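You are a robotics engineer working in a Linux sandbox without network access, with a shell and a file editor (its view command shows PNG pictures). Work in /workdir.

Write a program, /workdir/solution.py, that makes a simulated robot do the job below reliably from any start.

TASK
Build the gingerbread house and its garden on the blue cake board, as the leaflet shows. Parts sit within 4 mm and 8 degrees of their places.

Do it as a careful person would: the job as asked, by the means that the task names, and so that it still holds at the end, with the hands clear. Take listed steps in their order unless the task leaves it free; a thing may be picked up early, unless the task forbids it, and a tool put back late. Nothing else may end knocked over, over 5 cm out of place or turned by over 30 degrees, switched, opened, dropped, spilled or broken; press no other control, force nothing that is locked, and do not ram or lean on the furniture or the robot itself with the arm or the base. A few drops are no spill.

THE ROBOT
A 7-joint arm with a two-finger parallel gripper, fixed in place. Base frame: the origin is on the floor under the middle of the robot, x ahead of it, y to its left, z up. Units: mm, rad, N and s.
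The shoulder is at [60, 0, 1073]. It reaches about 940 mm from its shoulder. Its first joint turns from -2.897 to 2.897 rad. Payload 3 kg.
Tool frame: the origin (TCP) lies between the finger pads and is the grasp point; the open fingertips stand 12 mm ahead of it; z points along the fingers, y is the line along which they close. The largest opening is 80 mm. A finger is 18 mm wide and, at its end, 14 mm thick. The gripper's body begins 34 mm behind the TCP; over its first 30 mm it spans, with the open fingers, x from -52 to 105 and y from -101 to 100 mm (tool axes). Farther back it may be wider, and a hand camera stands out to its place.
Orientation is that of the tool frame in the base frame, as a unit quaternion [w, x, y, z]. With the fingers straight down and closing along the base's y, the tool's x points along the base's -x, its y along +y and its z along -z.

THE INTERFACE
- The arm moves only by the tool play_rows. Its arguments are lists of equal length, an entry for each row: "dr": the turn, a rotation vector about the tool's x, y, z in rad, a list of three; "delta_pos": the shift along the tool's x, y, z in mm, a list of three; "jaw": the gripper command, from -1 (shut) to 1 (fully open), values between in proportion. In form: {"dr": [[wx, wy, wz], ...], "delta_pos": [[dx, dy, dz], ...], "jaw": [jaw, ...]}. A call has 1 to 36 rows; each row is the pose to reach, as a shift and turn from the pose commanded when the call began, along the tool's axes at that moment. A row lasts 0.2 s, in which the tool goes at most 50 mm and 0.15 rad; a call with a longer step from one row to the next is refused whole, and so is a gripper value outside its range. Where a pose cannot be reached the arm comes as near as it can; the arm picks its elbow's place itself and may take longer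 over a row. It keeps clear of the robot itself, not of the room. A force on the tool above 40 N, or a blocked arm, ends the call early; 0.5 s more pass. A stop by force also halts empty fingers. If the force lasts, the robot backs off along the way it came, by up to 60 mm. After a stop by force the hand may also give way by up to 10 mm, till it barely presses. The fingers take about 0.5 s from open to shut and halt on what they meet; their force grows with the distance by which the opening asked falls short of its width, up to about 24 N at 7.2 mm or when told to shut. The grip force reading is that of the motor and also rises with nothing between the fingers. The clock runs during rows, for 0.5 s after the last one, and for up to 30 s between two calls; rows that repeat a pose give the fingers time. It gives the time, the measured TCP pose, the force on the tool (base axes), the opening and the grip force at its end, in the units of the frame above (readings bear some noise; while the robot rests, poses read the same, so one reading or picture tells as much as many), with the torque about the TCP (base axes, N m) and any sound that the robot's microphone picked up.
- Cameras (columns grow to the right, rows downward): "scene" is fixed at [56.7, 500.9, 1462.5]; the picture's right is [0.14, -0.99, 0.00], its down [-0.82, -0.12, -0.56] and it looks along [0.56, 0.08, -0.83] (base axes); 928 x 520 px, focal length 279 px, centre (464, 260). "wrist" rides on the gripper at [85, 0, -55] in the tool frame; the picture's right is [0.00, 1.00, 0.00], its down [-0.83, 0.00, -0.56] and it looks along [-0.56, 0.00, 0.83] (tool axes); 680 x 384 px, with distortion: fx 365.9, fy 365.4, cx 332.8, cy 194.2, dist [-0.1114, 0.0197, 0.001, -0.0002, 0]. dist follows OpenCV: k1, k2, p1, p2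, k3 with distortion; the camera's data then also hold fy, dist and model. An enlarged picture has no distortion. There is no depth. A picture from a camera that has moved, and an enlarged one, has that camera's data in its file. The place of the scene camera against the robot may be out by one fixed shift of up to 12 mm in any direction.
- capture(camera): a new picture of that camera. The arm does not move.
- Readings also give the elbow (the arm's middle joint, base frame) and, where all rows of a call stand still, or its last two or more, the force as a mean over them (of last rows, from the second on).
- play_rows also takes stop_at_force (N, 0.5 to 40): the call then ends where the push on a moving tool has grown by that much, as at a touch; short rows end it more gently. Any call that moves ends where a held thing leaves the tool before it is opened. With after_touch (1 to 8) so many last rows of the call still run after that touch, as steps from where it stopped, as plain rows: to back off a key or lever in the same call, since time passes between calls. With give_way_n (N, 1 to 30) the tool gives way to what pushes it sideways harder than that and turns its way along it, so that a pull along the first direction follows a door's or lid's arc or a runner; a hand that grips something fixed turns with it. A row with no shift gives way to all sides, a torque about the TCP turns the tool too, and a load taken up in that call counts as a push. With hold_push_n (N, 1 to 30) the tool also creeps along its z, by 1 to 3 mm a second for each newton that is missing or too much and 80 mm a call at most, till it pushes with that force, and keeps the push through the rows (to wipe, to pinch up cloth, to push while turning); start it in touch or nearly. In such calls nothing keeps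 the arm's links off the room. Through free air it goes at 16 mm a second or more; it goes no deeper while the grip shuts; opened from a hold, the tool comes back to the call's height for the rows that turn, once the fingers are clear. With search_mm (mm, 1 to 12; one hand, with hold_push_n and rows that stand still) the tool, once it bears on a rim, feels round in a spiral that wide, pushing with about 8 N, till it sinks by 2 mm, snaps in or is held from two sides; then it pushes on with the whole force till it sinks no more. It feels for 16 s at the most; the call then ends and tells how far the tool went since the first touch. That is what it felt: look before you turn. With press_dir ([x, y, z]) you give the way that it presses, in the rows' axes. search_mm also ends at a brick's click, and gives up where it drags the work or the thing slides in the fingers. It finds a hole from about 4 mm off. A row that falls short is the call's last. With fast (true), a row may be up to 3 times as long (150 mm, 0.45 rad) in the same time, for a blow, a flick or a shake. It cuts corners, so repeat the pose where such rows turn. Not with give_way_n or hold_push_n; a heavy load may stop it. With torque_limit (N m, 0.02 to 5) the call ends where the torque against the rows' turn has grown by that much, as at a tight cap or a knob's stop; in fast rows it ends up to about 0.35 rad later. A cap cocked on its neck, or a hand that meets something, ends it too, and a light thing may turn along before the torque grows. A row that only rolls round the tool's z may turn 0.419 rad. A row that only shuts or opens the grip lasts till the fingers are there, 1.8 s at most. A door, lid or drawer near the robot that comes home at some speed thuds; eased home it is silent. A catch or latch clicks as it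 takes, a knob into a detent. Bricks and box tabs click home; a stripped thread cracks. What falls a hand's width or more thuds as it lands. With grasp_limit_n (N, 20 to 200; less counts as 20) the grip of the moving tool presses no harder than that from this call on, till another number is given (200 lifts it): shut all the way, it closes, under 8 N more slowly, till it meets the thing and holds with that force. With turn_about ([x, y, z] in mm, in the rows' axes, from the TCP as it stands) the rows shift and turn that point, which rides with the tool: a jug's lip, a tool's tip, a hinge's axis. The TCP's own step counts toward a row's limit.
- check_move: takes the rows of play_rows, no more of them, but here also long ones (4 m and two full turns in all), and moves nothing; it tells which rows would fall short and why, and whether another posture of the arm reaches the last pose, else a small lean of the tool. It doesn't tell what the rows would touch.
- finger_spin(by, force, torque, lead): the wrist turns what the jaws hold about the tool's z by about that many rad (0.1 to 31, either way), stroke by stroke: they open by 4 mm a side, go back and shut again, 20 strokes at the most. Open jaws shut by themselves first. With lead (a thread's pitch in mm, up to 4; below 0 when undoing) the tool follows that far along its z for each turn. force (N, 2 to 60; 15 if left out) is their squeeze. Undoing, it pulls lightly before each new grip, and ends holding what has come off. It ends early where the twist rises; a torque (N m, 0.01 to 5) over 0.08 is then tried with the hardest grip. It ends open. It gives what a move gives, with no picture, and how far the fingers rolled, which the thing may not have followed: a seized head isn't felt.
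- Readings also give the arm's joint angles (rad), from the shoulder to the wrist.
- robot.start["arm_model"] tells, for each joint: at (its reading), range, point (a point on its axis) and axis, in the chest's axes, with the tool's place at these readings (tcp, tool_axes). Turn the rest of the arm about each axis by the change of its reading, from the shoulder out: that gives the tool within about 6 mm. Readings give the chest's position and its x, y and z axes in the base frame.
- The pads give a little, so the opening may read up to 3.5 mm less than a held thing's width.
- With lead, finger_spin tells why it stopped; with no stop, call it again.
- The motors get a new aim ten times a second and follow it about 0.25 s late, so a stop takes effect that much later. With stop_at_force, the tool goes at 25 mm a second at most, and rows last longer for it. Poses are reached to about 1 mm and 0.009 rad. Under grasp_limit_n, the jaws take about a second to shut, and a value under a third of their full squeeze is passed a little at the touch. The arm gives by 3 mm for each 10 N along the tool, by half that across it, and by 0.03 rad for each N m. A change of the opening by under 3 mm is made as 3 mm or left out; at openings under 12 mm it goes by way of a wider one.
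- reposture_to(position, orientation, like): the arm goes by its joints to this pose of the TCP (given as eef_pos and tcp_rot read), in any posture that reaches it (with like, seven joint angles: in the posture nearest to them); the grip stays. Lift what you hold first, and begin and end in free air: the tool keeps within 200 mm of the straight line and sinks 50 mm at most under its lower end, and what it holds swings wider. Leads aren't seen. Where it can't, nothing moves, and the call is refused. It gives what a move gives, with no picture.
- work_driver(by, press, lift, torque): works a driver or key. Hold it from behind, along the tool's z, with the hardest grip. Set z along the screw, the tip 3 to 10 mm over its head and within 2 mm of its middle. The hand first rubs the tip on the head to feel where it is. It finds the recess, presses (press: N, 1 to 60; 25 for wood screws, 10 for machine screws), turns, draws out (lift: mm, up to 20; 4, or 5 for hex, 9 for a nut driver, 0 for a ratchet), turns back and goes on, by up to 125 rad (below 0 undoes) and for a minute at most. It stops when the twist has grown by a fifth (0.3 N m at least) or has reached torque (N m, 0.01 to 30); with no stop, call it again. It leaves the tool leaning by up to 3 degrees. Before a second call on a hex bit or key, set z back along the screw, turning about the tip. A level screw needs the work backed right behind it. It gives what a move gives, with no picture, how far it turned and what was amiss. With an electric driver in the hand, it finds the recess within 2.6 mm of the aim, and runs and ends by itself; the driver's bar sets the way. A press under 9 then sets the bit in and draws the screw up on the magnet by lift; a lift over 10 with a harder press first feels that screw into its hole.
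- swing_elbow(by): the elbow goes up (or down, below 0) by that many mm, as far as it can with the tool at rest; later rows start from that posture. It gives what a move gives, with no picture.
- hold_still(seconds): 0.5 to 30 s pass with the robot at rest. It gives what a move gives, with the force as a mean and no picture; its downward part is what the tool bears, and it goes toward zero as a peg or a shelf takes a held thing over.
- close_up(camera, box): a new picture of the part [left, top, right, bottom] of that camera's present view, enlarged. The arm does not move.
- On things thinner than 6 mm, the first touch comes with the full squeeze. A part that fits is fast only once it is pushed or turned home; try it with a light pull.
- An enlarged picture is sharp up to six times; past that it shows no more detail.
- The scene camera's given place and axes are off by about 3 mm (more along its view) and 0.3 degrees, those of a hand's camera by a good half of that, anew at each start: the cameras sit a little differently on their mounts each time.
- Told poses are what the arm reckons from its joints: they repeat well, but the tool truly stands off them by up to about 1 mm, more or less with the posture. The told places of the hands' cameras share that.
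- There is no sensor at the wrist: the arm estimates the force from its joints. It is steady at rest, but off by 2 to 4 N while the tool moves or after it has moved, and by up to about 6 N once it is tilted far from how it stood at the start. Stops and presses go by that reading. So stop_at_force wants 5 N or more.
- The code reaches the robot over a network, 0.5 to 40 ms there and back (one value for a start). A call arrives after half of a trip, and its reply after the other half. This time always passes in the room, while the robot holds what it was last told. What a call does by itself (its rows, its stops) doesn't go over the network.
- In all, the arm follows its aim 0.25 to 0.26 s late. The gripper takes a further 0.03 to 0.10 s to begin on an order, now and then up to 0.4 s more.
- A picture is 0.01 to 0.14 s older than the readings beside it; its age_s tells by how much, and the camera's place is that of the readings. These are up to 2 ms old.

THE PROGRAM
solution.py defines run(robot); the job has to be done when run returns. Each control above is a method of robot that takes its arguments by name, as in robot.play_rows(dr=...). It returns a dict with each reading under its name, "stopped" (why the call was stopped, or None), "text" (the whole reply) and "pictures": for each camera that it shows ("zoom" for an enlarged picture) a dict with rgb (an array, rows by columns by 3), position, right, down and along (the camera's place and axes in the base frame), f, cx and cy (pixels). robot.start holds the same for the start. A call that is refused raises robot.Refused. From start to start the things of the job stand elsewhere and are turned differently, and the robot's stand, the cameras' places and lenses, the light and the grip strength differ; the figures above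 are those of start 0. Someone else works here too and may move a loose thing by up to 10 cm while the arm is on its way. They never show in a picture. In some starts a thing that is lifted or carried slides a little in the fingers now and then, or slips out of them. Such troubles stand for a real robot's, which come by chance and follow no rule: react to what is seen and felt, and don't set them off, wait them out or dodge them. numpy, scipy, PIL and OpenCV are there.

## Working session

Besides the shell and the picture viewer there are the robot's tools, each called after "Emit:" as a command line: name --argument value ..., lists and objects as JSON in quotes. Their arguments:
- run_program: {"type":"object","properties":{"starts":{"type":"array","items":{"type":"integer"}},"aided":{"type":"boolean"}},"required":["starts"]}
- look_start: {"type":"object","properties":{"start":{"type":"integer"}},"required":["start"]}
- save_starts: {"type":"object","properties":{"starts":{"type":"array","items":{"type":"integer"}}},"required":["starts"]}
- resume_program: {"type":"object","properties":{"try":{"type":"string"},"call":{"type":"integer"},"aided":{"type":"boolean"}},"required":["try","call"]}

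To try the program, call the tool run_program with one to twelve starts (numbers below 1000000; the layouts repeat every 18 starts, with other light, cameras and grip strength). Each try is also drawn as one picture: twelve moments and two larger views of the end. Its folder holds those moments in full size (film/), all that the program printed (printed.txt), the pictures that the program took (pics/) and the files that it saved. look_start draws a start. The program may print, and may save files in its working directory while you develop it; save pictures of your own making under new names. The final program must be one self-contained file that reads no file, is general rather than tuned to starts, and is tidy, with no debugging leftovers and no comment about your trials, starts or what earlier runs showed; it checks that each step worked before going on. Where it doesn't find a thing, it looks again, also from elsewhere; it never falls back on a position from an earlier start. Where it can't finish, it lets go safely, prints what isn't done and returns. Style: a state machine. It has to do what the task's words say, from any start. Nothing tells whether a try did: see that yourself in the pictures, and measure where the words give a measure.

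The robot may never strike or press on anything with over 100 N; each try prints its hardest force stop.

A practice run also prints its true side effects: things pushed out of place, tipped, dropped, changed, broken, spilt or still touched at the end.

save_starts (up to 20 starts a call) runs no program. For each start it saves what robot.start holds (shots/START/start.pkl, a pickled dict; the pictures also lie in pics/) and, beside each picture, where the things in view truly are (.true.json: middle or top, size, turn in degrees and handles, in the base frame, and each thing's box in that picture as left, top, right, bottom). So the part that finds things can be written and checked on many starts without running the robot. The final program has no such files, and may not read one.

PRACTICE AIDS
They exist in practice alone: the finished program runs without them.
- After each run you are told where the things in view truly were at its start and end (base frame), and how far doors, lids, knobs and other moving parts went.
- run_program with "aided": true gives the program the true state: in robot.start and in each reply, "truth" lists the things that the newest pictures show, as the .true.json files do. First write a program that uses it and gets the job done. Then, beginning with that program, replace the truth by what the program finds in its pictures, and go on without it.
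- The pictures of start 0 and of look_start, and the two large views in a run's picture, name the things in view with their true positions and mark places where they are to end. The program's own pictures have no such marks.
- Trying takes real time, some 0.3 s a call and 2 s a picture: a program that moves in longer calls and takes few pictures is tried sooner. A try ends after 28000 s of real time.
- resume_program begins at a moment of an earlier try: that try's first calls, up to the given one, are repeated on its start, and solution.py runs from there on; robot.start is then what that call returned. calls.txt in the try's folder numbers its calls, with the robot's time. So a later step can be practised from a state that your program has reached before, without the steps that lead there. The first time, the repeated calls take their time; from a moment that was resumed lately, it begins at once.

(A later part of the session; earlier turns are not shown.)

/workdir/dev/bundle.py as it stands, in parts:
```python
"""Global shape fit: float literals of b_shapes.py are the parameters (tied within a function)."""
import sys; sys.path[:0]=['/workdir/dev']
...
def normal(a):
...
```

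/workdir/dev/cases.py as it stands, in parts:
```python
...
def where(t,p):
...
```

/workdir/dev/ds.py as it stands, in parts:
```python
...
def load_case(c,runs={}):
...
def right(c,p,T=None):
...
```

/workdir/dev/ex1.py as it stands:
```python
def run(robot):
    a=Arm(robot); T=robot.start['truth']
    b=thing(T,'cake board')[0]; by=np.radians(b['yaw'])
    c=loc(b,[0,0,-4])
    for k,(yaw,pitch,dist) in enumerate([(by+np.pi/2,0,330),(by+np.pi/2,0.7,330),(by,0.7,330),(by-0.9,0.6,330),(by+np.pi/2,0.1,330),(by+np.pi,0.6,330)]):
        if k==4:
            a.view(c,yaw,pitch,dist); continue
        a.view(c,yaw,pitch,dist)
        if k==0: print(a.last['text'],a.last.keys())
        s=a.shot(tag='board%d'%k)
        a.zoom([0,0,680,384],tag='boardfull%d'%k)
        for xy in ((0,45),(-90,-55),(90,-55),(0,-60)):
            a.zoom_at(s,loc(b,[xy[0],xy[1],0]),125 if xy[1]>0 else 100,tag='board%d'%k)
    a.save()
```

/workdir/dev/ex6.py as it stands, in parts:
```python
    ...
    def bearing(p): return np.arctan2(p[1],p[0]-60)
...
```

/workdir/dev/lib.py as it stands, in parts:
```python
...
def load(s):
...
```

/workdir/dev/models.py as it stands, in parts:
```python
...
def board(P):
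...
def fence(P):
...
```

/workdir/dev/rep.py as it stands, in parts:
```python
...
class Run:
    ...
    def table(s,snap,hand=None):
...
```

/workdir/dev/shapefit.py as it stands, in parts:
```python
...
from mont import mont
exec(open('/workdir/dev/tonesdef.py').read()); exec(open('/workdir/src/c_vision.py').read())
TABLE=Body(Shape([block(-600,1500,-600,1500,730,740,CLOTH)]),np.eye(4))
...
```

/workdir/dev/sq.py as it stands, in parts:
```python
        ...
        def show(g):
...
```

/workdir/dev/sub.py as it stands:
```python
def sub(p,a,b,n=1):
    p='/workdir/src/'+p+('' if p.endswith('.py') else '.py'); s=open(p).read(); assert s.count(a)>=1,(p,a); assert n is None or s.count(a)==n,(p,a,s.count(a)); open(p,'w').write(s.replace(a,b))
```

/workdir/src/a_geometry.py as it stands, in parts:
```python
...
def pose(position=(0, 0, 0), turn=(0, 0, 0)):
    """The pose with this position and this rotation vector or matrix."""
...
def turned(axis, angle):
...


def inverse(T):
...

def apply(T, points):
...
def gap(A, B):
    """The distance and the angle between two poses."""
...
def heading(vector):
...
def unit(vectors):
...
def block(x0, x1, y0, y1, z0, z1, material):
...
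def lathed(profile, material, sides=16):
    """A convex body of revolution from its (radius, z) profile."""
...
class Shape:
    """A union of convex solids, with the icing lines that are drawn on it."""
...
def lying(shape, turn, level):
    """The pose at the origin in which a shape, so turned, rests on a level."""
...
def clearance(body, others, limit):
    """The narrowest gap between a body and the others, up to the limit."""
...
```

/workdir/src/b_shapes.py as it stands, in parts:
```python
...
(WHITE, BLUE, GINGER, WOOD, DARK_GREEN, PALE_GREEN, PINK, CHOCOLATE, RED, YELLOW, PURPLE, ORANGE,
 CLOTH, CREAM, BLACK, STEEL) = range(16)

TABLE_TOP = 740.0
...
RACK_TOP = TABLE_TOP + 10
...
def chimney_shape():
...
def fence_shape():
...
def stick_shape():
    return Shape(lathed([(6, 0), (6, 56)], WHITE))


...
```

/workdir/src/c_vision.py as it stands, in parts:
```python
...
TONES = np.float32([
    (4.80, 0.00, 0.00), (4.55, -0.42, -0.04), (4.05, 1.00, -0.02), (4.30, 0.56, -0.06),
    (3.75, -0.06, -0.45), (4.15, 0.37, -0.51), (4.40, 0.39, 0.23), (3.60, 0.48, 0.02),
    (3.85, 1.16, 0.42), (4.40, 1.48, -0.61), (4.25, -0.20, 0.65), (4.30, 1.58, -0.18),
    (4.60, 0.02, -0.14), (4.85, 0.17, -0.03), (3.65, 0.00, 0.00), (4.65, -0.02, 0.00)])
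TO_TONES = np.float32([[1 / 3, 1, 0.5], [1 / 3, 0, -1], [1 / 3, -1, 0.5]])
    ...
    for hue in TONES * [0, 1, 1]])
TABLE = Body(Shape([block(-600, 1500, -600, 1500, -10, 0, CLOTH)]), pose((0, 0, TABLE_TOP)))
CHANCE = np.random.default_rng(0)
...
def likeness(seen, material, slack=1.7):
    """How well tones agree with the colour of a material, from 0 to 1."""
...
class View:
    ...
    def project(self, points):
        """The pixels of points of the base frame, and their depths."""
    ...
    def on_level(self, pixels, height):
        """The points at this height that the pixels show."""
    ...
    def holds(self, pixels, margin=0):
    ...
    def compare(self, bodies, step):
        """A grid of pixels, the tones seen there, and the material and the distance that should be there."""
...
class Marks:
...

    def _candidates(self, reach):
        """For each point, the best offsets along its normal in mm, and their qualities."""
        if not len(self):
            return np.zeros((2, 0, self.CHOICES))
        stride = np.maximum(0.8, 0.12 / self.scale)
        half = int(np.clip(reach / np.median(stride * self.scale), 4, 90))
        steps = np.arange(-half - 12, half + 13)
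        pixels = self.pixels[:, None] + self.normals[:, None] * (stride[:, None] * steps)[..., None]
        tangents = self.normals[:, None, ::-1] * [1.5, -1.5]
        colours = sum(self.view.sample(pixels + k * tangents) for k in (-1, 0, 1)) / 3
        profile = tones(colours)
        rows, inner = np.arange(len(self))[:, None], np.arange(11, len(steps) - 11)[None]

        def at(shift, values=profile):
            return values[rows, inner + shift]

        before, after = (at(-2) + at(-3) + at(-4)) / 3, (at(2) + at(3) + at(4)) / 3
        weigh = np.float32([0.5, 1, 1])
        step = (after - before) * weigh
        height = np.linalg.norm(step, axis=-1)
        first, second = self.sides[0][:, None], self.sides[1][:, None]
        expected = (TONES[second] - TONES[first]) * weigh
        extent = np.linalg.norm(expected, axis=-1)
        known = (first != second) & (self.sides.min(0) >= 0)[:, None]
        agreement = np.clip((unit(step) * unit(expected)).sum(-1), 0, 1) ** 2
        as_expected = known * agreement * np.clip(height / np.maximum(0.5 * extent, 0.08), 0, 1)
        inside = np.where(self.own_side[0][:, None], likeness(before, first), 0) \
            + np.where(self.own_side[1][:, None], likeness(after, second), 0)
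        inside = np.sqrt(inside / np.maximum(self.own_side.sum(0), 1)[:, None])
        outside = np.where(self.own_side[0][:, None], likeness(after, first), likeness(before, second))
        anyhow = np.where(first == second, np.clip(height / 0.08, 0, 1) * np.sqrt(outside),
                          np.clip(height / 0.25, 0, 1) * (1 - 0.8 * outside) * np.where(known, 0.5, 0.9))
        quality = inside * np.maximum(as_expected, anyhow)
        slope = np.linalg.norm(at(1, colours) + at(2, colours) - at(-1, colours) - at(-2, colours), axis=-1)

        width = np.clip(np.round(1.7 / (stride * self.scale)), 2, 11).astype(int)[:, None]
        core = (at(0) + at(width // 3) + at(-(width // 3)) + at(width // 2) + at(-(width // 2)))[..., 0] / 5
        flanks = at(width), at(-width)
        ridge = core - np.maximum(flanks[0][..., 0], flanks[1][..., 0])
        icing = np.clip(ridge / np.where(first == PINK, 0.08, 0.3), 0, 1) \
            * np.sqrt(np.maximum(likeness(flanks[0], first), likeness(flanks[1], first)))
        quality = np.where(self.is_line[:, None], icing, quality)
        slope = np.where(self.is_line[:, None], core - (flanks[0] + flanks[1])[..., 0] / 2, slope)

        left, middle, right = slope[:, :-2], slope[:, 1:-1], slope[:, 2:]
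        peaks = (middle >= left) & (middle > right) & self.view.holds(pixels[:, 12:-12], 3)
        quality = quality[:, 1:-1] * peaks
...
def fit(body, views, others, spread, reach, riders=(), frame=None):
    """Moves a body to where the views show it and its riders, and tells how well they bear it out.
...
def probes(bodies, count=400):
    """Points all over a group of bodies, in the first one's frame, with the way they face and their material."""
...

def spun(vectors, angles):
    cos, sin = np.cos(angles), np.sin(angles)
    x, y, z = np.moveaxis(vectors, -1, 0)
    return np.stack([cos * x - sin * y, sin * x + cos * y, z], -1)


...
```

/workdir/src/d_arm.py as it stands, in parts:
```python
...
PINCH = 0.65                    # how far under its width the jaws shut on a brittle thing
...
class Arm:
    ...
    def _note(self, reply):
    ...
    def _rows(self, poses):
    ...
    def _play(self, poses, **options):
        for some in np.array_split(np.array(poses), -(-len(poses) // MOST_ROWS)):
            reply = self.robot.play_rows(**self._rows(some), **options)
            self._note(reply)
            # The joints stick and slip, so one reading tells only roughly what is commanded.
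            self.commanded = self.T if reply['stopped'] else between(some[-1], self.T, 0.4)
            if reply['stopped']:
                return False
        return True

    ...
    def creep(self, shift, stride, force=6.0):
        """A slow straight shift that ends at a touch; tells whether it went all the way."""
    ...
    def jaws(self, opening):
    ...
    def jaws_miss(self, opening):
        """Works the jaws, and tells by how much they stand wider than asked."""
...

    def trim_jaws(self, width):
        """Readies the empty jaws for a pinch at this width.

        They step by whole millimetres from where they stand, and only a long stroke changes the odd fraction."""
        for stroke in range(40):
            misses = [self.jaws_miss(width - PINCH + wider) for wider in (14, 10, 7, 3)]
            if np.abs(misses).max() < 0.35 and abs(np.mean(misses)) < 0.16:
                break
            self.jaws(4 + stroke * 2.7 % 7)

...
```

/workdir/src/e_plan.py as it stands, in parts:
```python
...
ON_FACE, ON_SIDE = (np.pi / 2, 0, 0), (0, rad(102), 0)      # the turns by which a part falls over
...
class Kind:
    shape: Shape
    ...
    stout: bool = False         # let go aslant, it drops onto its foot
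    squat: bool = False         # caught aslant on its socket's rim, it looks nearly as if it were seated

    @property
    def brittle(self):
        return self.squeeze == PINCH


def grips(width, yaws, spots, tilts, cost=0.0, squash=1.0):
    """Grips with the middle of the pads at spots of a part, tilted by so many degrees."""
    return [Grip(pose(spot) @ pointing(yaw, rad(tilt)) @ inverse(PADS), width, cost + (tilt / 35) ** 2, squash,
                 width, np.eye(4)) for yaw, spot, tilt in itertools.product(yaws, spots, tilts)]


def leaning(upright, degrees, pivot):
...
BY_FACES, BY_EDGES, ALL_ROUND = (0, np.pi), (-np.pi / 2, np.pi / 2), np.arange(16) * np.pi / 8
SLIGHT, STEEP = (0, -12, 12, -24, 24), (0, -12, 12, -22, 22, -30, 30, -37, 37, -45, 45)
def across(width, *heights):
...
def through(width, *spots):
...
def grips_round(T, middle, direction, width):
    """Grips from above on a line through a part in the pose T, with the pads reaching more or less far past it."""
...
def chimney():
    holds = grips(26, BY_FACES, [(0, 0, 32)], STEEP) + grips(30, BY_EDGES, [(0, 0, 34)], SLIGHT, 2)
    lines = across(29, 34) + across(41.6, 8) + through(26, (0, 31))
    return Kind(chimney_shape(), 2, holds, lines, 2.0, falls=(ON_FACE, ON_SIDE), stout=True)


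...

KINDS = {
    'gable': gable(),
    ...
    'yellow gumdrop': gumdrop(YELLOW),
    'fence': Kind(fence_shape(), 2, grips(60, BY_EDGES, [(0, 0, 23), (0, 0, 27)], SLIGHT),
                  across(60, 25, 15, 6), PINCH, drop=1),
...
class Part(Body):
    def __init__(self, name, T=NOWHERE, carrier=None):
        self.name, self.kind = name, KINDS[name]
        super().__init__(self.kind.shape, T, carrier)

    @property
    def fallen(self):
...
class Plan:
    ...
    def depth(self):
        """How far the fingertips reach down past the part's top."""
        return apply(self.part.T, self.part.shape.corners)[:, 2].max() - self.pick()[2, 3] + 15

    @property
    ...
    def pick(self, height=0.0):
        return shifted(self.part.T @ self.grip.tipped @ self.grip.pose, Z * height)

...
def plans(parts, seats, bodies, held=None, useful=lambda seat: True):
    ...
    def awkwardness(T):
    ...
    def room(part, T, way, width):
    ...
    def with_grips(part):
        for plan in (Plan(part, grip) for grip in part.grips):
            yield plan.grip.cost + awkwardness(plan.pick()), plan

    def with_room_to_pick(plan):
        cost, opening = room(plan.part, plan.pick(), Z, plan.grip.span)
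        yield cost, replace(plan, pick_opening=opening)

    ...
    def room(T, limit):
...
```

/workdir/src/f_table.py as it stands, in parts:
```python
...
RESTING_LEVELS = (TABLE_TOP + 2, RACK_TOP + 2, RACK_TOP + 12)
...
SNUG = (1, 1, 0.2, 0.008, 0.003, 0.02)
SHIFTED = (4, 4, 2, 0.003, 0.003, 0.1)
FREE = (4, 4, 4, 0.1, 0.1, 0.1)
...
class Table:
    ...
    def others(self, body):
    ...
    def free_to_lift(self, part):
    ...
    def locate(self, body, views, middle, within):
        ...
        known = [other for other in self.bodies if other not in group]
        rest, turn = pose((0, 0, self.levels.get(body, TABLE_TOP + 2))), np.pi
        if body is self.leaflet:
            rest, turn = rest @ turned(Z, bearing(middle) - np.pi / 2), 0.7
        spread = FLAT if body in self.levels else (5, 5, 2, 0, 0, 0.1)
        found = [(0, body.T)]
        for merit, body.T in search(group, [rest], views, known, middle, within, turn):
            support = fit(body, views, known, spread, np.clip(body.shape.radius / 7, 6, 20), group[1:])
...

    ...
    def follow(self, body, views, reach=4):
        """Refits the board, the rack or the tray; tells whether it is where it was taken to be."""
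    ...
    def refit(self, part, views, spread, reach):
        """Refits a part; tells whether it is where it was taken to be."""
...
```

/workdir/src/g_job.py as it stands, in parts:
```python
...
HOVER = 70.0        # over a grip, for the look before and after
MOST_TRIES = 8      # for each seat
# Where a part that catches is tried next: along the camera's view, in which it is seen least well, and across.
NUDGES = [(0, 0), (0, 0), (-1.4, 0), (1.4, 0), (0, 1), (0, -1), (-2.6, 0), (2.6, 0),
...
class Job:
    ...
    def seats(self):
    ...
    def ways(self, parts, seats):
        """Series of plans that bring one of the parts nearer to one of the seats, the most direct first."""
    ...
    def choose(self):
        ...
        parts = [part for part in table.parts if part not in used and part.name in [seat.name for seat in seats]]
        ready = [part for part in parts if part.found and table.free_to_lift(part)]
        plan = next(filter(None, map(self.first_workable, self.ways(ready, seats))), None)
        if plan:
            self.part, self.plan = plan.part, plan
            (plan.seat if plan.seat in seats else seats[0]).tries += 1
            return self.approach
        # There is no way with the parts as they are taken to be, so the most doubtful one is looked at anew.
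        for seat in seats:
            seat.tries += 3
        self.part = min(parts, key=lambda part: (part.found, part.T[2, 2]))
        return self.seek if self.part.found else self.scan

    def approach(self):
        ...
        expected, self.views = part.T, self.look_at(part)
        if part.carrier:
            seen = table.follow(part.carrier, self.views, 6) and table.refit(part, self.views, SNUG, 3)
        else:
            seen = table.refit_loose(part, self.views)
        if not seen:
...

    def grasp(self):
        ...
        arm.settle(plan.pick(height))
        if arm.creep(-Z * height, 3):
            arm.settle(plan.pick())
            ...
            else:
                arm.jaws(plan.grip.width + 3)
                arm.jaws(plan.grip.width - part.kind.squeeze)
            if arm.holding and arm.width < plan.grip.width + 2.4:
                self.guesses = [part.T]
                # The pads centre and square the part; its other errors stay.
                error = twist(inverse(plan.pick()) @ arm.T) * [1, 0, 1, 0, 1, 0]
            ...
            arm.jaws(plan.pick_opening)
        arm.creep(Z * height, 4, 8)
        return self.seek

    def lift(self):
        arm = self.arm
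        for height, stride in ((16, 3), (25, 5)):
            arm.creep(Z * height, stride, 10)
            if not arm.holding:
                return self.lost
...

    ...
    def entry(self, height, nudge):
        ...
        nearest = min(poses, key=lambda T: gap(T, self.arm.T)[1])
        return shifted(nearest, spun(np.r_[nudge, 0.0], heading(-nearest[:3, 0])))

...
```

```bash
cd /workdir; cat > /tmp/e.py <<'E'
from sub import sub
s=open('/workdir/src/c_vision.py').read()
i=s.index('def spun(')
s=s[:i]+'''class Clues:
    """The colours of a group of bodies, as far as the views show them near a point and the known bodies do not
    explain them."""

    STEP = 2

    def __init__(self, group, views, known, middle, within):
        self.shape, self.views = group[0].shape, views
        self.points, self.ways, materials = probes(group)
        self.kinds, self.kind = np.unique(materials, return_inverse=True)
        self.grids, self.gains, self.depths = zip(*(self._chart(view, known, middle, within) for view in views))

    def _chart(self, view, known, middle, within):
        grid, seen, material, depth = view.compare(known, self.STEP)
        explained = np.maximum(likeness(seen, material) * (material >= 0), 0.25)
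        gains = np.array([likeness(seen, kind, 1.3) - explained for kind in self.kinds])
        if list(self.kinds) == [CANDY]:
            # Much else is white too; a candy stick is told by the red stripes that go with it.
            stripes = np.maximum(likeness(seen, RED), likeness(seen, PINK)) - explained
            patch = np.ones([round(16 * view.focal / np.linalg.norm(view.origin - middle) / self.STEP)] * 2)
            both = np.minimum(cv2.dilate(gains[0], patch), cv2.dilate(stripes, patch))
            gains[0] = np.minimum(2 * np.minimum(np.maximum(gains[0], stripes), both), 0.75)
        ground = view.on_level(grid.reshape(-1, 2), RACK_TOP).reshape(seen.shape)
        return grid, np.minimum(gains, np.linalg.norm((ground - middle)[..., :2], axis=-1) < within), depth

    def scores(self, poses):
        """How much the group would explain in each of the poses, and how much of it would show."""
        turns = poses[:, :3, :3].transpose(0, 2, 1)
        spots, facing = self.points @ turns + poses[:, None, :3, 3], self.ways @ turns
        total, showing = 0, 0
        for view, gains, depth in zip(self.views, self.gains, self.depths):
            pixels, distance = view.project(spots)[0], np.linalg.norm(view.origin - spots, axis=-1)
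            column, row = np.moveaxis(np.clip(pixels, 0, view.size - 2).astype(int) // self.STEP, -1, 0)
            shown = view.holds(pixels, 2) & (distance < depth[row, column] + 8)
            frontal = shown * np.maximum((facing * (view.origin - spots)).sum(-1) / distance, 0) ** 2
            total, showing = total + (frontal * gains[self.kind, row, column]).mean(1), showing + frontal.mean(1)
        return total, showing

    def _first_tries(self, rests, count):
        """Batches of poses, each of which lays one probe on a pixel of its colour."""
        for view, grid, gains in zip(self.views, self.grids, self.gains):
            for index in np.flatnonzero((gains > 0.3).any((1, 2)) & (self.kinds != WHITE)):
                poses = CHANCE.choice(rests, count)
                points = CHANCE.choice(self.points[self.kind == index], count)
                offsets = np.einsum('ijk,ik->ij', poses[:, :3, :3], points) + poses[:, :3, 3]
                spots = view.on_level(CHANCE.choice(grid[gains[index] > 0.3], count), offsets[:, 2])
                poses[:, :3, 3] += spots - offsets
                yield poses

    def _distinct(self, poses, scores, wanted):
        """The indices of the best poses that are unlike each other."""
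        centres, chosen = poses[:, :3, :3] @ self.shape.centre + poses[:, :3, 3], []
        for index in np.argsort(-scores):
            apart = np.linalg.norm(centres[chosen] - centres[index], axis=1) > self.shape.radius / 2
            if (apart | ((poses[chosen, :3, :3] * poses[index, :3, :3]).sum((1, 2)) < 2.6)).all():
                chosen.append(index)
            if len(chosen) == wanted:
                break
        return chosen

    def search(self, rests, tumbling=False, wanted=4):
        """The poses that explain the most, each with a merit of 1 at the most.

        They come from the rests, poses at the origin, by shifts and turns on the level, or by any if tumbling."""
        batches = list(self._first_tries(np.array(rests), 500))
        if not batches:
            return []
        poses, scores = np.vstack(batches), np.concatenate([self.scores(batch)[0] for batch in batches])
        poses = poses[self._distinct(poses, scores, 3 * wanted)]
        spread = np.repeat([self.shape.radius, 1.5], 3) * [1, 1, tumbling / 2, tumbling, tumbling, 1]
        for stride in np.geomspace(0.25, 0.015, 24 if tumbling else 10):
            steps = CHANCE.normal(size=(24 * len(poses), 6)) * spread * stride
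            steps[::24] = 0
            near = np.repeat(poses, 24, 0)
            centres = near[:, :3, :3] @ self.shape.centre + near[:, :3, 3] + steps[:, :3]
            near[:, :3, :3] = Rotation.from_rotvec(steps[:, 3:]).as_matrix() @ near[:, :3, :3]
            near[:, :3, 3] = centres - near[:, :3, :3] @ self.shape.centre
            scores = self.scores(near)[0].reshape(-1, 24)
            poses, scores = near[24 * np.arange(len(poses)) + scores.argmax(1)], scores.max(1)
        return [(merit, poses[index]) for index in self._distinct(poses, scores, wanted)
                for merit in [1 - 0.5 * (scores.max() - scores[index]) / max(scores.max(), 0.02)]]
'''
open('/workdir/src/c_vision.py','w').write(s)
sub('b_shapes',"CLOTH, CREAM, BLACK, STEEL) = range(16)","CLOTH, CREAM, BLACK, STEEL, CANDY) = range(17)")
sub('b_shapes',"return Shape(lathed([(6, 0), (6, 56)], WHITE))","return Shape(lathed([(4.6, 0), (6, 1.5), (6, 54.5), (4.6, 56)], CANDY))")
sub('c_vision',"(3.65, 0.00, 0.00), (4.65, -0.02, 0.00)])","(3.65, 0.00, 0.00), (4.65, -0.02, 0.00), (4.80, 0.00, 0.00)])")
sub('c_vision',"block(-600, 1500, -600, 1500, -10, 0, CLOTH)","block(-600, 1500, -600, 1500, -100, 0, CLOTH)")
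sub('c_vision','''        weigh = np.float32([0.5, 1, 1])
        step = (after - before) * weigh
        height = np.linalg.norm(step, axis=-1)
        first, second = self.sides[0][:, None], self.sides[1][:, None]
        expected = (TONES[second] - TONES[first]) * weigh
        extent = np.linalg.norm(expected, axis=-1)
        known = (first != second) & (self.sides.min(0) >= 0)[:, None]
        agreement = np.clip((unit(step) * unit(expected)).sum(-1), 0, 1) ** 2
        as_expected = known * agreement * np.clip(height / np.maximum(0.5 * extent, 0.08), 0, 1)
        inside = np.where(self.own_side[0][:, None], likeness(before, first), 0) \\
            + np.where(self.own_side[1][:, None], likeness(after, second), 0)
        inside = np.sqrt(inside / np.maximum(self.own_side.sum(0), 1)[:, None])
        outside = np.where(self.own_side[0][:, None], likeness(after, first), likeness(before, second))
        anyhow = np.where(first == second, np.clip(height / 0.08, 0, 1) * np.sqrt(outside),
                          np.clip(height / 0.25, 0, 1) * (1 - 0.8 * outside) * np.where(known, 0.5, 0.9))
        quality = inside * np.maximum(as_expected, anyhow)
''','''        quality = self._edge_quality(before, after, self.sides)
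        if CANDY in self.sides:
            on_stripe = self._edge_quality(before, after, np.where(self.sides == CANDY, RED, self.sides))
            quality = np.maximum(quality, on_stripe)
''')
sub('c_vision','''        flanks = at(width), at(-width)
''','''        flanks, first = (at(width), at(-width)), self.sides[0][:, None]
''')
sub('c_vision','''    def _candidates(self, reach):''','''    def _edge_quality(self, before, after, sides):
        """How well the tones on the two sides of each place suit an edge between these materials."""
        (first, second), own = sides[..., None], self.own_side[..., None]
        weigh = np.float32([0.5, 1, 1])
        step, expected = (after - before) * weigh, (TONES[second] - TONES[first]) * weigh
        height, extent = np.linalg.norm(step, axis=-1), np.linalg.norm(expected, axis=-1)
        known = (first != second) & (np.minimum(first, second) >= 0)
        agreement = np.clip((unit(step) * unit(expected)).sum(-1), 0, 1) ** 2
        as_expected = known * agreement * np.clip(height / np.maximum(0.5 * extent, 0.08), 0, 1)
        inside = (own[0] * likeness(before, first) + own[1] * likeness(after, second)) / np.maximum(own.sum(0), 1)
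        outside = np.where(own[0], likeness(after, first), likeness(before, second))
        anyhow = np.where(first == second, np.clip(height / 0.08, 0, 1) * np.sqrt(outside),
                          np.clip(height / 0.25, 0, 1) * (1 - 0.8 * outside) * np.where(known, 0.5, 0.9))
        return np.sqrt(inside) * np.maximum(as_expected, anyhow)

    def _candidates(self, reach):''')
sub('f_table','''        rest, turn = pose((0, 0, self.levels.get(body, TABLE_TOP + 2))), np.pi
        if body is self.leaflet:
            rest, turn = rest @ turned(Z, bearing(middle) - np.pi / 2), 0.7
''','''        yaws = np.linspace(-np.pi, np.pi, 100)
        if body is self.leaflet:
            yaws = bearing(middle) - np.pi / 2 + yaws / 4.5
        rests = [pose(Z * self.levels.get(body, TABLE_TOP + 2), Z * yaw) for yaw in yaws]
''')
sub('f_table',"search(group, [rest], views, known, middle, within, turn):","Clues(group, views, known, middle, within).search(rests):")
sub('g_job',"spun(np.r_[nudge, 0.0], heading(-nearest[:3, 0]))","apply(turned(Z, heading(-nearest[:3, 0])), (*nudge, 0))")
E
./py /tmp/e.py
cat > dev/hyp.py <<'E'
"""hyp.py k n [name]: cache fitted hypotheses for each case"""
from ds import *
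C=pickle.load(open('/workdir/data/ds.pkl','rb')); k,n=int(sys.argv[1]),int(sys.argv[2]); out={}
def rests(p,turns): return [turned(Z,CHANCE.uniform(0,7))@lying(p.shape,T,CHANCE.choice(RESTING_LEVELS)) for T in turns]
for i,c in enumerate(C):
    if i%n!=k: continue
    t,p,V=load_case(c); t0=time.time(); mid=p.centre; within=p.shape.radius+30
    if c['state']=='seek': mid,within=np.r_[mid[:2],770],220
    if c['state']=='scan': mid,within=t.board.centre,600
    cl=Clues([p],V,t.others(p),mid,within); G=[('guess',p.T)] if p.found else []
    if c['state']!='check':
        G+=[('up',T) for _,T in cl.search(rests(p,[np.eye(4)]*200),False,2)]
        G+=[('upT',T) for _,T in cl.search(rests(p,[np.eye(4)]*200),True,2)]
        G+=[('faceT',T) for _,T in cl.search(rests(p,[turned(X,np.pi/2)]*200),True,2)]
        G+=[('any',T) for _,T in cl.search(rests(p,[pose(turn=R) for R in Rotation.random(500,random_state=CHANCE).as_matrix()]),True,4)]
    t1=time.time(); H=[]
    def add(tag,T,spread,reach):
        p.T=T; s=fit(p,V,t.bodies,spread,reach); g,sh=cl.scores(p.T[None]); O=t.others(p)
        H.append(dict(tag=tag,s=s,T=p.T,g=g[0],sh=sh[0],cl=clearance(p,O,10),bur=min(o.shape.distance(apply(inverse(o.T)@p.T,p.shape.centres),5) for o in O),ok=right(c,p),ok0=right(c,p,T)))
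    for tag,T in G:
        if tag in('guess','up'): add(tag+'0',T,SNUG,3); add(tag+'1',T,SHIFTED,7)
        add(tag,T,FREE,9)
    if c['state']!='check' and H:
        b=max(H,key=lambda h:h['s']+0.3*h['g']/max(x['g'] for x in H+[dict(g=.01)])); m=np.average(p.shape.centres,0,p.shape.radii**3)
        for nm,ax in zip('xyz',(X,Y,Z)): add('flip'+nm,b['T']@pose(m,ax*np.pi)@pose(-m),FREE,9)
        add('again',b['T'],FREE,7)
    out[i]=H; print(i,c['state'],c['name'],c['truth']['tilt'],'old',c['old'],'found',[h['tag'] for h in H if h['ok']],'%.0f+%.0fs'%(t1-t0,time.time()-t1),flush=True)
    pickle.dump(out,open(f'/workdir/data/hyp{k}.pkl','wb'))
E
(./py hyp.py 0 2 > /tmp/h0.txt 2>&1 &); (./py hyp.py 1 2 > /tmp/h1.txt 2>&1 &); sleep 240; cat /tmp/h0.txt /tmp/h1.txt | cut -c1-170
```

```text
0 check gable 0 old True found ['guess0', 'guess1', 'guess'] 1+3s
2 seek wall 0 old True found ['up0', 'up1', 'up', 'up0', 'up1', 'up', 'upT', 'upT', 'any', 'any', 'flipx', 'flipy', 'flipz', 'again'] 4+7s
4 check wall 0 old True found ['guess0', 'guess1', 'guess'] 2+2s
6 examine wall 0 old True found ['guess0', 'guess1', 'guess', 'up1', 'up', 'up1', 'up', 'any', 'any', 'flipx', 'flipy', 'flipz', 'again'] 4+8s
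8 seek door 79 old True found ['upT', 'upT', 'faceT', 'any', 'any', 'flipz', 'again'] 6+6s
10 check door 90 old True found ['guess0', 'guess1', 'guess'] 1+1s
12 check door 0 old True found ['guess0', 'guess1', 'guess'] 2+1s
14 seek roof 0 old False found ['guess0', 'guess1', 'guess', 'up0', 'up1', 'up', 'up0', 'up1', 'up', 'upT', 'flipx', 'flipy'] 6+16s
16 check roof 38 old True found ['guess0', 'guess1', 'guess'] 2+5s
18 scan roof 48 old False found [] 8+7s
20 examine dark tree 78 old True found ['guess0', 'guess1', 'guess', 'flipz', 'again'] 4+6s
22 examine dark tree 88 old True found ['guess0', 'guess1', 'guess', 'flipz', 'again'] 4+11s
24 seek dark tree 88 old True found ['guess0', 'guess1', 'guess', 'faceT', 'faceT', 'any', 'flipz', 'again'] 6+10s
26 seek pale tree 63 old False found ['any', 'flipz', 'again'] 5+9s
28 scan pale tree 63 old True found [] 8+8s
30 check pale tree 0 old True found ['guess0', 'guess1', 'guess'] 1+2s
32 examine fence 74 old True found ['guess0', 'guess1', 'guess', 'upT', 'upT', 'faceT', 'any', 'any', 'flipz', 'again'] 3+9s
34 examine fence 0 old True found ['guess0', 'guess1', 'guess', 'up1', 'up', 'up', 'upT', 'upT', 'any', 'any', 'flipz', 'again'] 3+6s
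36 check fence 0 old True found ['guess0', 'guess1', 'guess'] 1+3s
38 seek candy stick 14 old True found ['guess'] 5+2s
40 seek candy stick 90 old True found ['faceT', 'faceT', 'flipx', 'flipy', 'flipz', 'again'] 6+4s
42 seek candy stick 90 old True found ['faceT', 'faceT', 'any', 'flipx', 'flipy', 'flipz', 'again'] 6+3s
44 check candy stick 0 old True found ['guess0', 'guess1', 'guess'] 1+1s
46 check candy stick 90 old True found ['guess0', 'guess1', 'guess'] 1+1s
48 check candy stick 0 old True found ['guess0', 'guess1', 'guess'] 2+1s
50 check gable 0 old True found ['guess0', 'guess1', 'guess'] 1+3s
1 check gable 0 old True found ['guess0', 'guess1', 'guess'] 1+4s
3 examine wall 0 old True found ['guess0', 'guess1', 'guess', 'up1', 'up', 'upT', 'upT', 'any', 'any', 'flipx', 'flipy', 'flipz', 'again'] 3+7s
5 seek wall 0 old True found ['up1', 'up', 'up1', 'up', 'upT', 'upT', 'any', 'any', 'flipx', 'flipy', 'flipz', 'again'] 5+10s
7 check wall 0 old True found ['guess0', 'guess1', 'guess'] 2+2s
9 examine door 79 old True found ['guess0', 'guess1', 'guess', 'upT', 'faceT', 'any', 'any', 'flipz', 'again'] 4+6s
11 check door 0 old True found ['guess0', 'guess1', 'guess'] 1+1s
13 seek roof 52 old False found ['faceT', 'any', 'flipz', 'again'] 6+11s
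15 examine roof 0 old True found ['up0', 'up1', 'up', 'up0', 'upT', 'flipz', 'again'] 4+12s
17 scan roof 48 old False found ['any', 'flipz', 'again'] 6+9s
19 seek dark tree 78 old True found ['upT', 'faceT', 'any', 'flipz', 'again'] 6+10s
21 seek dark tree 88 old True found ['faceT', 'any', 'flipz', 'again'] 5+10s
23 check dark tree 0 old True found ['guess0', 'guess1', 'guess'] 1+2s
25 examine dark tree 88 old True found ['guess0', 'guess1', 'guess', 'flipz', 'again'] 3+10s
27 scan pale tree 63 old False found ['upT'] 5+6s
29 examine pale tree 63 old True found ['guess0', 'guess1', 'guess', 'any', 'any', 'flipz', 'again'] 3+11s
31 seek fence 74 old True found ['upT', 'faceT', 'any', 'any', 'flipz', 'again'] 6+7s
33 seek fence 0 old True found ['guess0', 'guess1', 'guess', 'up1', 'up', 'up1', 'up', 'upT', 'upT', 'faceT', 'any', 'any', 'flipx', 'flipy'] 4+7s
35 check fence 0 old True found ['guess0', 'guess1', 'guess'] 1+2s
37 check fence 0 old True found ['guess0', 'guess1', 'guess'] 1+2s
39 examine candy stick 14 old True found ['guess0', 'guess1', 'guess', 'up', 'up', 'upT', 'upT', 'faceT', 'any', 'any', 'any', 'any', 'flipx', 'flipy', 'flipz', 'again'] 
41 examine candy stick 90 old True found ['guess0', 'guess1', 'guess', 'faceT', 'faceT', 'any', 'any', 'any', 'any', 'flipx', 'flipy', 'flipz', 'again'] 3+3s
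43 examine candy stick 90 old True found ['guess0', 'guess1', 'guess', 'faceT', 'faceT', 'any', 'any', 'any', 'flipx', 'flipy', 'flipz', 'again'] 3+4s
45 check candy stick 0 old True found ['guess0', 'guess1', 'guess'] 1+1s
47 seek candy stick 90 old False found ['guess0', 'guess1', 'guess', 'faceT', 'faceT', 'any', 'any', 'flipx', 'flipy', 'flipz', 'again'] 5+2s
49 check gable 0 old True found ['guess0', 'guess1', 'guess'] 1+4s
```

```bash
cd /workdir; cat > /tmp/e.py <<'E'
from sub import sub
sub('d_arm','''            reply = self.robot.play_rows(**self._rows(some), **options)
            self._note(reply)
''','''            held, reply = self.holding, self.robot.play_rows(**self._rows(some), **options)
            self._note(reply)
            if held and not self.holding and self.width > self.opening + 0.3:
                self._note(self.robot.hold_still(seconds=0.5))      # slack, but not shut: read the grip again
''')
sub('d_arm','''    def trim_jaws(self, width):''','''    def feel(self, width):
        """How wide a thing is that the pads may meet a little sooner than at this width."""
        self.jaws(width + 4.3)
        felt = width + 0.3 + self.jaws_miss(width + 0.3)
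        self.jaws(width + 9)
        return max(felt, width)

    def trim_jaws(self, width):''')
sub('e_plan','''    squat: bool = False ''','''    capped: bool = False        # the pads may meet a cap that is wider than the rest, and crush it
    squat: bool = False ''')
sub('e_plan','''    holds = grips(26, BY_FACES, [(0, 0, 32)], STEEP) + grips(30, BY_EDGES, [(0, 0, 34)], SLIGHT, 2)
    lines = across(29, 34) + across(41.6, 8) + through(26, (0, 31))
    return Kind(chimney_shape(), 2, holds, lines, 2.0, falls=(ON_FACE, ON_SIDE), stout=True)''','''    holds = (grips(26, BY_FACES, [(0, 0, 30.5)], (0,)) + grips(26, BY_FACES, [(0, 0, 32)], STEEP[1:])
             + grips(28.2, BY_EDGES, [(0, 0, 34)], SLIGHT, 2))
    lines = across(28.2, 34) + across(41.6, 8) + through(26, (0, 31))
    return Kind(chimney_shape(), 2, holds, lines, 1.7, falls=(ON_FACE, ON_SIDE), stout=True, capped=True)''')
sub('e_plan','''KINDS = {''','''def fence():
    holds = grips(60, BY_EDGES, [(0, 0, 23), (0, 0, 27)], SLIGHT)
    return Kind(fence_shape(), 2, holds, across(60, 25, 15, 6), PINCH, drop=1)


def stick():
    holds = grips(12, ALL_ROUND, [(0, 0, 35)], SLIGHT) + grips(12, ALL_ROUND, [(0, 0, 43)], SLIGHT, 1.5)
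    return Kind(stick_shape(), 16, holds, across(12, 46, 28, 10), 3.2, face=(0, 0, 0))


KINDS = {''')
s=open('/workdir/src/e_plan.py').read(); i=s.index("    'fence': Kind("); j=s.index("}\n",i)
open('/workdir/src/e_plan.py','w').write(s[:i]+"    'fence': fence(),\n    'candy stick': stick(),\n"+s[j:])
sub('e_plan','''        super().__init__(self.kind.shape, T, carrier)

''','''        self.picks = []         # the poses in which the tool has gone for it
        self.searches = 0       # since it was last in the hand
        super().__init__(self.kind.shape, T, carrier)

''')
sub('e_plan','''    @property
    def grips(self):
        """Those that come from above."""
        spare = [grip for line in self.kind.lines * self.fallen for grip in grips_round(self.T, *line)]
''','''    @property
    def rise(self):
        """The way in which it comes free: a part that only leans may still be in its slot."""
        return Z if self.fallen else self.T[:3, 2]

    @property
    def grips(self):
        """Those that come from above."""
        askew = bool(self.T[2, 2] < 0.99)
        spare = [grip for line in self.kind.lines * askew for grip in grips_round(self.T, *line)]
''')
sub('e_plan','''        return apply(self.part.T, self.part.shape.corners)[:, 2].max() - self.pick()[2, 3] + 15
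''','''        return ((apply(self.part.T, self.part.shape.corners) - self.pick()[:3, 3]) @ self.part.rise).max() + 15
''')
sub('e_plan',"self.grip.tipped @ self.grip.pose, Z * height)","self.grip.tipped @ self.grip.pose, self.part.rise * height)")
sub('e_plan','''            yield plan.grip.cost + awkwardness(plan.pick()), plan
''','''            tried = sum(bool(np.less(gap(T, plan.pick()), (8, 0.25)).all()) for T in part.picks)
            yield plan.grip.cost + 1.5 * tried + awkwardness(plan.pick()), plan
''')
sub('e_plan',"room(plan.part, plan.pick(), Z, plan.grip.span)","room(plan.part, plan.pick(), plan.part.rise, plan.grip.span)")
sub('g_job','''MOST_TRIES = 8      # for each seat
''','''MOST_TRIES = 10     # for each seat
MOST_SEARCHES = 5   # for a part that cannot be found or taken
''')
sub('g_job','''        ready = [part for part in parts if part.found and table.free_to_lift(part)]
        plan = next(filter(None, map(self.first_workable, self.ways(ready, seats))), None)
        if plan:
            self.part, self.plan = plan.part, plan
            (plan.seat if plan.seat in seats else seats[0]).tries += 1
            return self.approach
        # There is no way with the parts as they are taken to be, so the most doubtful one is looked at anew.
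        for seat in seats:
            seat.tries += 3
        self.part = min(parts, key=lambda part: (part.found, part.T[2, 2]))
        return self.seek if self.part.found else self.scan
''','''        doubtful = min(parts, key=lambda part: (part.found, part.searches, part.T[2, 2]))
        # A part that is missing may lie in the way of the others, so it is looked for first.
        ready = [part for part in parts if part.found and (doubtful.found or doubtful.searches)]
        ready = list(filter(table.free_to_lift, ready))
        plan = next(filter(None, map(self.first_workable, self.ways(ready, seats))), None)
        if plan:
            self.part, self.plan = plan.part, plan
            plan.part.picks.append(plan.pick())
            (plan.seat if plan.seat in seats else seats[0]).tries += 1
            return self.approach
        if doubtful.searches == MOST_SEARCHES:
            return self.finish
        self.part = doubtful
        doubtful.searches += 1
        return self.seek if doubtful.found else self.scan
''')
sub('g_job','''        if part.carrier:
            seen = table.follow(part.carrier, self.views, 6) and table.refit(part, self.views, SNUG, 3)
''','''        if part.carrier:
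            table.follow(part.carrier, self.views, 6)
            seen = table.refit(part, self.views, SNUG, 3)
''')
sub('g_job',"if arm.creep(-Z * height, 3):","if arm.creep(-part.rise * height, 3):")
sub('g_job','''                arm.jaws(plan.grip.width + 3)
                arm.jaws(plan.grip.width - part.kind.squeeze)
''','''                width = arm.feel(plan.grip.width) if part.kind.capped else plan.grip.width
                arm.jaws(width + 3)
                arm.jaws(width - part.kind.squeeze)
''')
sub('g_job','''                self.guesses = [part.T]
                # The pads''','''                self.guesses, part.searches = [part.T], 0
                # The pads''')
sub('g_job',"        arm.creep(Z * height, 4, 8)\n        return self.seek\n\n    def lift","        arm.creep(part.rise * height, 4, 8)\n        return self.seek\n\n    def lift")
sub('g_job','''        arm = self.arm
        for height, stride in ((16, 3), (25, 5)):
            arm.creep(Z * height, stride, 10)
''','''        arm, as_it_stood = self.arm, Part(self.part.name, self.guesses[0])
        for shift, stride in ((as_it_stood.rise * 16, 3), (Z * 25, 5)):
            arm.creep(shift, stride, 10)
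''')
E
./py /tmp/e.py; ./py - <<'E'
from rep import *
r=Run('039_start145'); last=None
for e in r.L:
    if e[0]=='call':
        c=e[1]; rep=e[4]
        if rep.get('stopped') and 'as was asked' not in rep['stopped'] or rep.get('heard'): print(c,e[2],(rep.get('stopped') or '')[:70],rep.get('force'),rep.get('heard'),rep.get('eef_pos'))
    if e[0]=='view' and e[10]:
        b=[t for t in e[10] if t['name']=='cake board']
        if b and (last is None or np.linalg.norm(np.subtract(b[0]['centre'],last))>2): last=b[0]['centre']; print('  board',e[1],last,b[0]['yaw'])
E
```

```text
  board 1 [573.0, 422.0, 754.0] -43.0
106 play_rows  [-0.7, 0.4, -0.5] thud [527.4, 490.0, 926.4]
187 play_rows  [-0.1, 1.7, 0.1] thud [456.3, 551.1, 926.8]
  board 450 [460.0, 424.0, 754.0] -31.0
1777 play_rows  [0.0, 1.8, -1.9] thud [253.2, 452.7, 874.0]
1984 play_rows stopped in row 2: the held thing left the tool; the commanded pose is  [-0.1, 1.7, -1.5] crash [356.9, 457.4, 809.3]
2229 play_rows stopped in row 2: the force on the tool passed its limit at 40 N (the  [-1.6, 1.1, -2.3] None [430.8, 377.4, 796.9]
2476 play_rows stopped in row 10: the force on the tool changed by as much as was ask [0.3, 0.5, -3.0] crash [193.0, 502.8, 783.1]
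```

```bash
cd /workdir; ls; ls src dev data 2>/dev/null; wc -l src/*.py; tail -3 /tmp/h0.txt /tmp/h1.txt; ps aux | grep -E "python|hyp" | head
```

```text
data
dev
m.png
m0.png
m1.png
m2.png
mont.py
pics
py
runs
shots
solution.py
src
src_bak1
src_bak2
src_bak3
src_bak4
src_bak5
src_bak6
src_bak7
src_bak8
src_bak9
start0
data:
cases_037.pkl
ds.pkl
fin_040_start202.pkl
fin_040_start208.pkl
hyp0.pkl
hyp1.pkl
snap_0.pkl
snap_1.pkl
snap_10.pkl
snap_11.pkl
snap_12.pkl
snap_13.pkl
snap_14.pkl
snap_15.pkl
snap_16.pkl
snap_17.pkl
snap_2.pkl
snap_3.pkl
snap_4.pkl
snap_5.pkl
snap_6.pkl
snap_7.pkl
snap_8.pkl
snap_9.pkl

dev:
audit.py
bundle.py
c3.py
cases.py
cases2.py
dr.py
dry.py
ds.py
err.py
err2.py
ev.sh
ex1.py
ex10.py
ex11.py
ex12.py
ex13.py
ex14.py
ex15.py
ex16.py
ex2.py
ex3.py
ex4.py
ex5.py
ex6.py
ex7.py
ex8.py
ex9.py
exlib.py
fen.py
fin.py
gf.py
grips.py
gum.py
gum2.py
gum3.py
gum4.py
gv.py
hand.py
held.py
hyp.py
idt.py
jw.py
lib.py
mk.py
models.py
multi.py
pc.py
prof.py
q.py
rect.py
relerr.py
rep.py
shapefit.py
show.py
showtag.py
sq.py
stk.py
stk2.py
sub.py
sum.sh
tonesdef.py
top.py
top2.py
tr.sh
tri.py
wrap.py

src:
a_geometry.py
b_shapes.py
c_vision.py
d_arm.py
e_plan.py
f_table.py
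g_job.py
   302 src/a_geometry.py
   169 src/b_shapes.py
   379 src/c_vision.py
   232 src/d_arm.py
   383 src/e_plan.py
   185 src/f_table.py
   446 src/g_job.py
  2096 total
agent     3881  0.0  0.0   4320  2652 ?        S    07:58   0:00 grep -E python|hyptail: option used in invalid context -- 3
```

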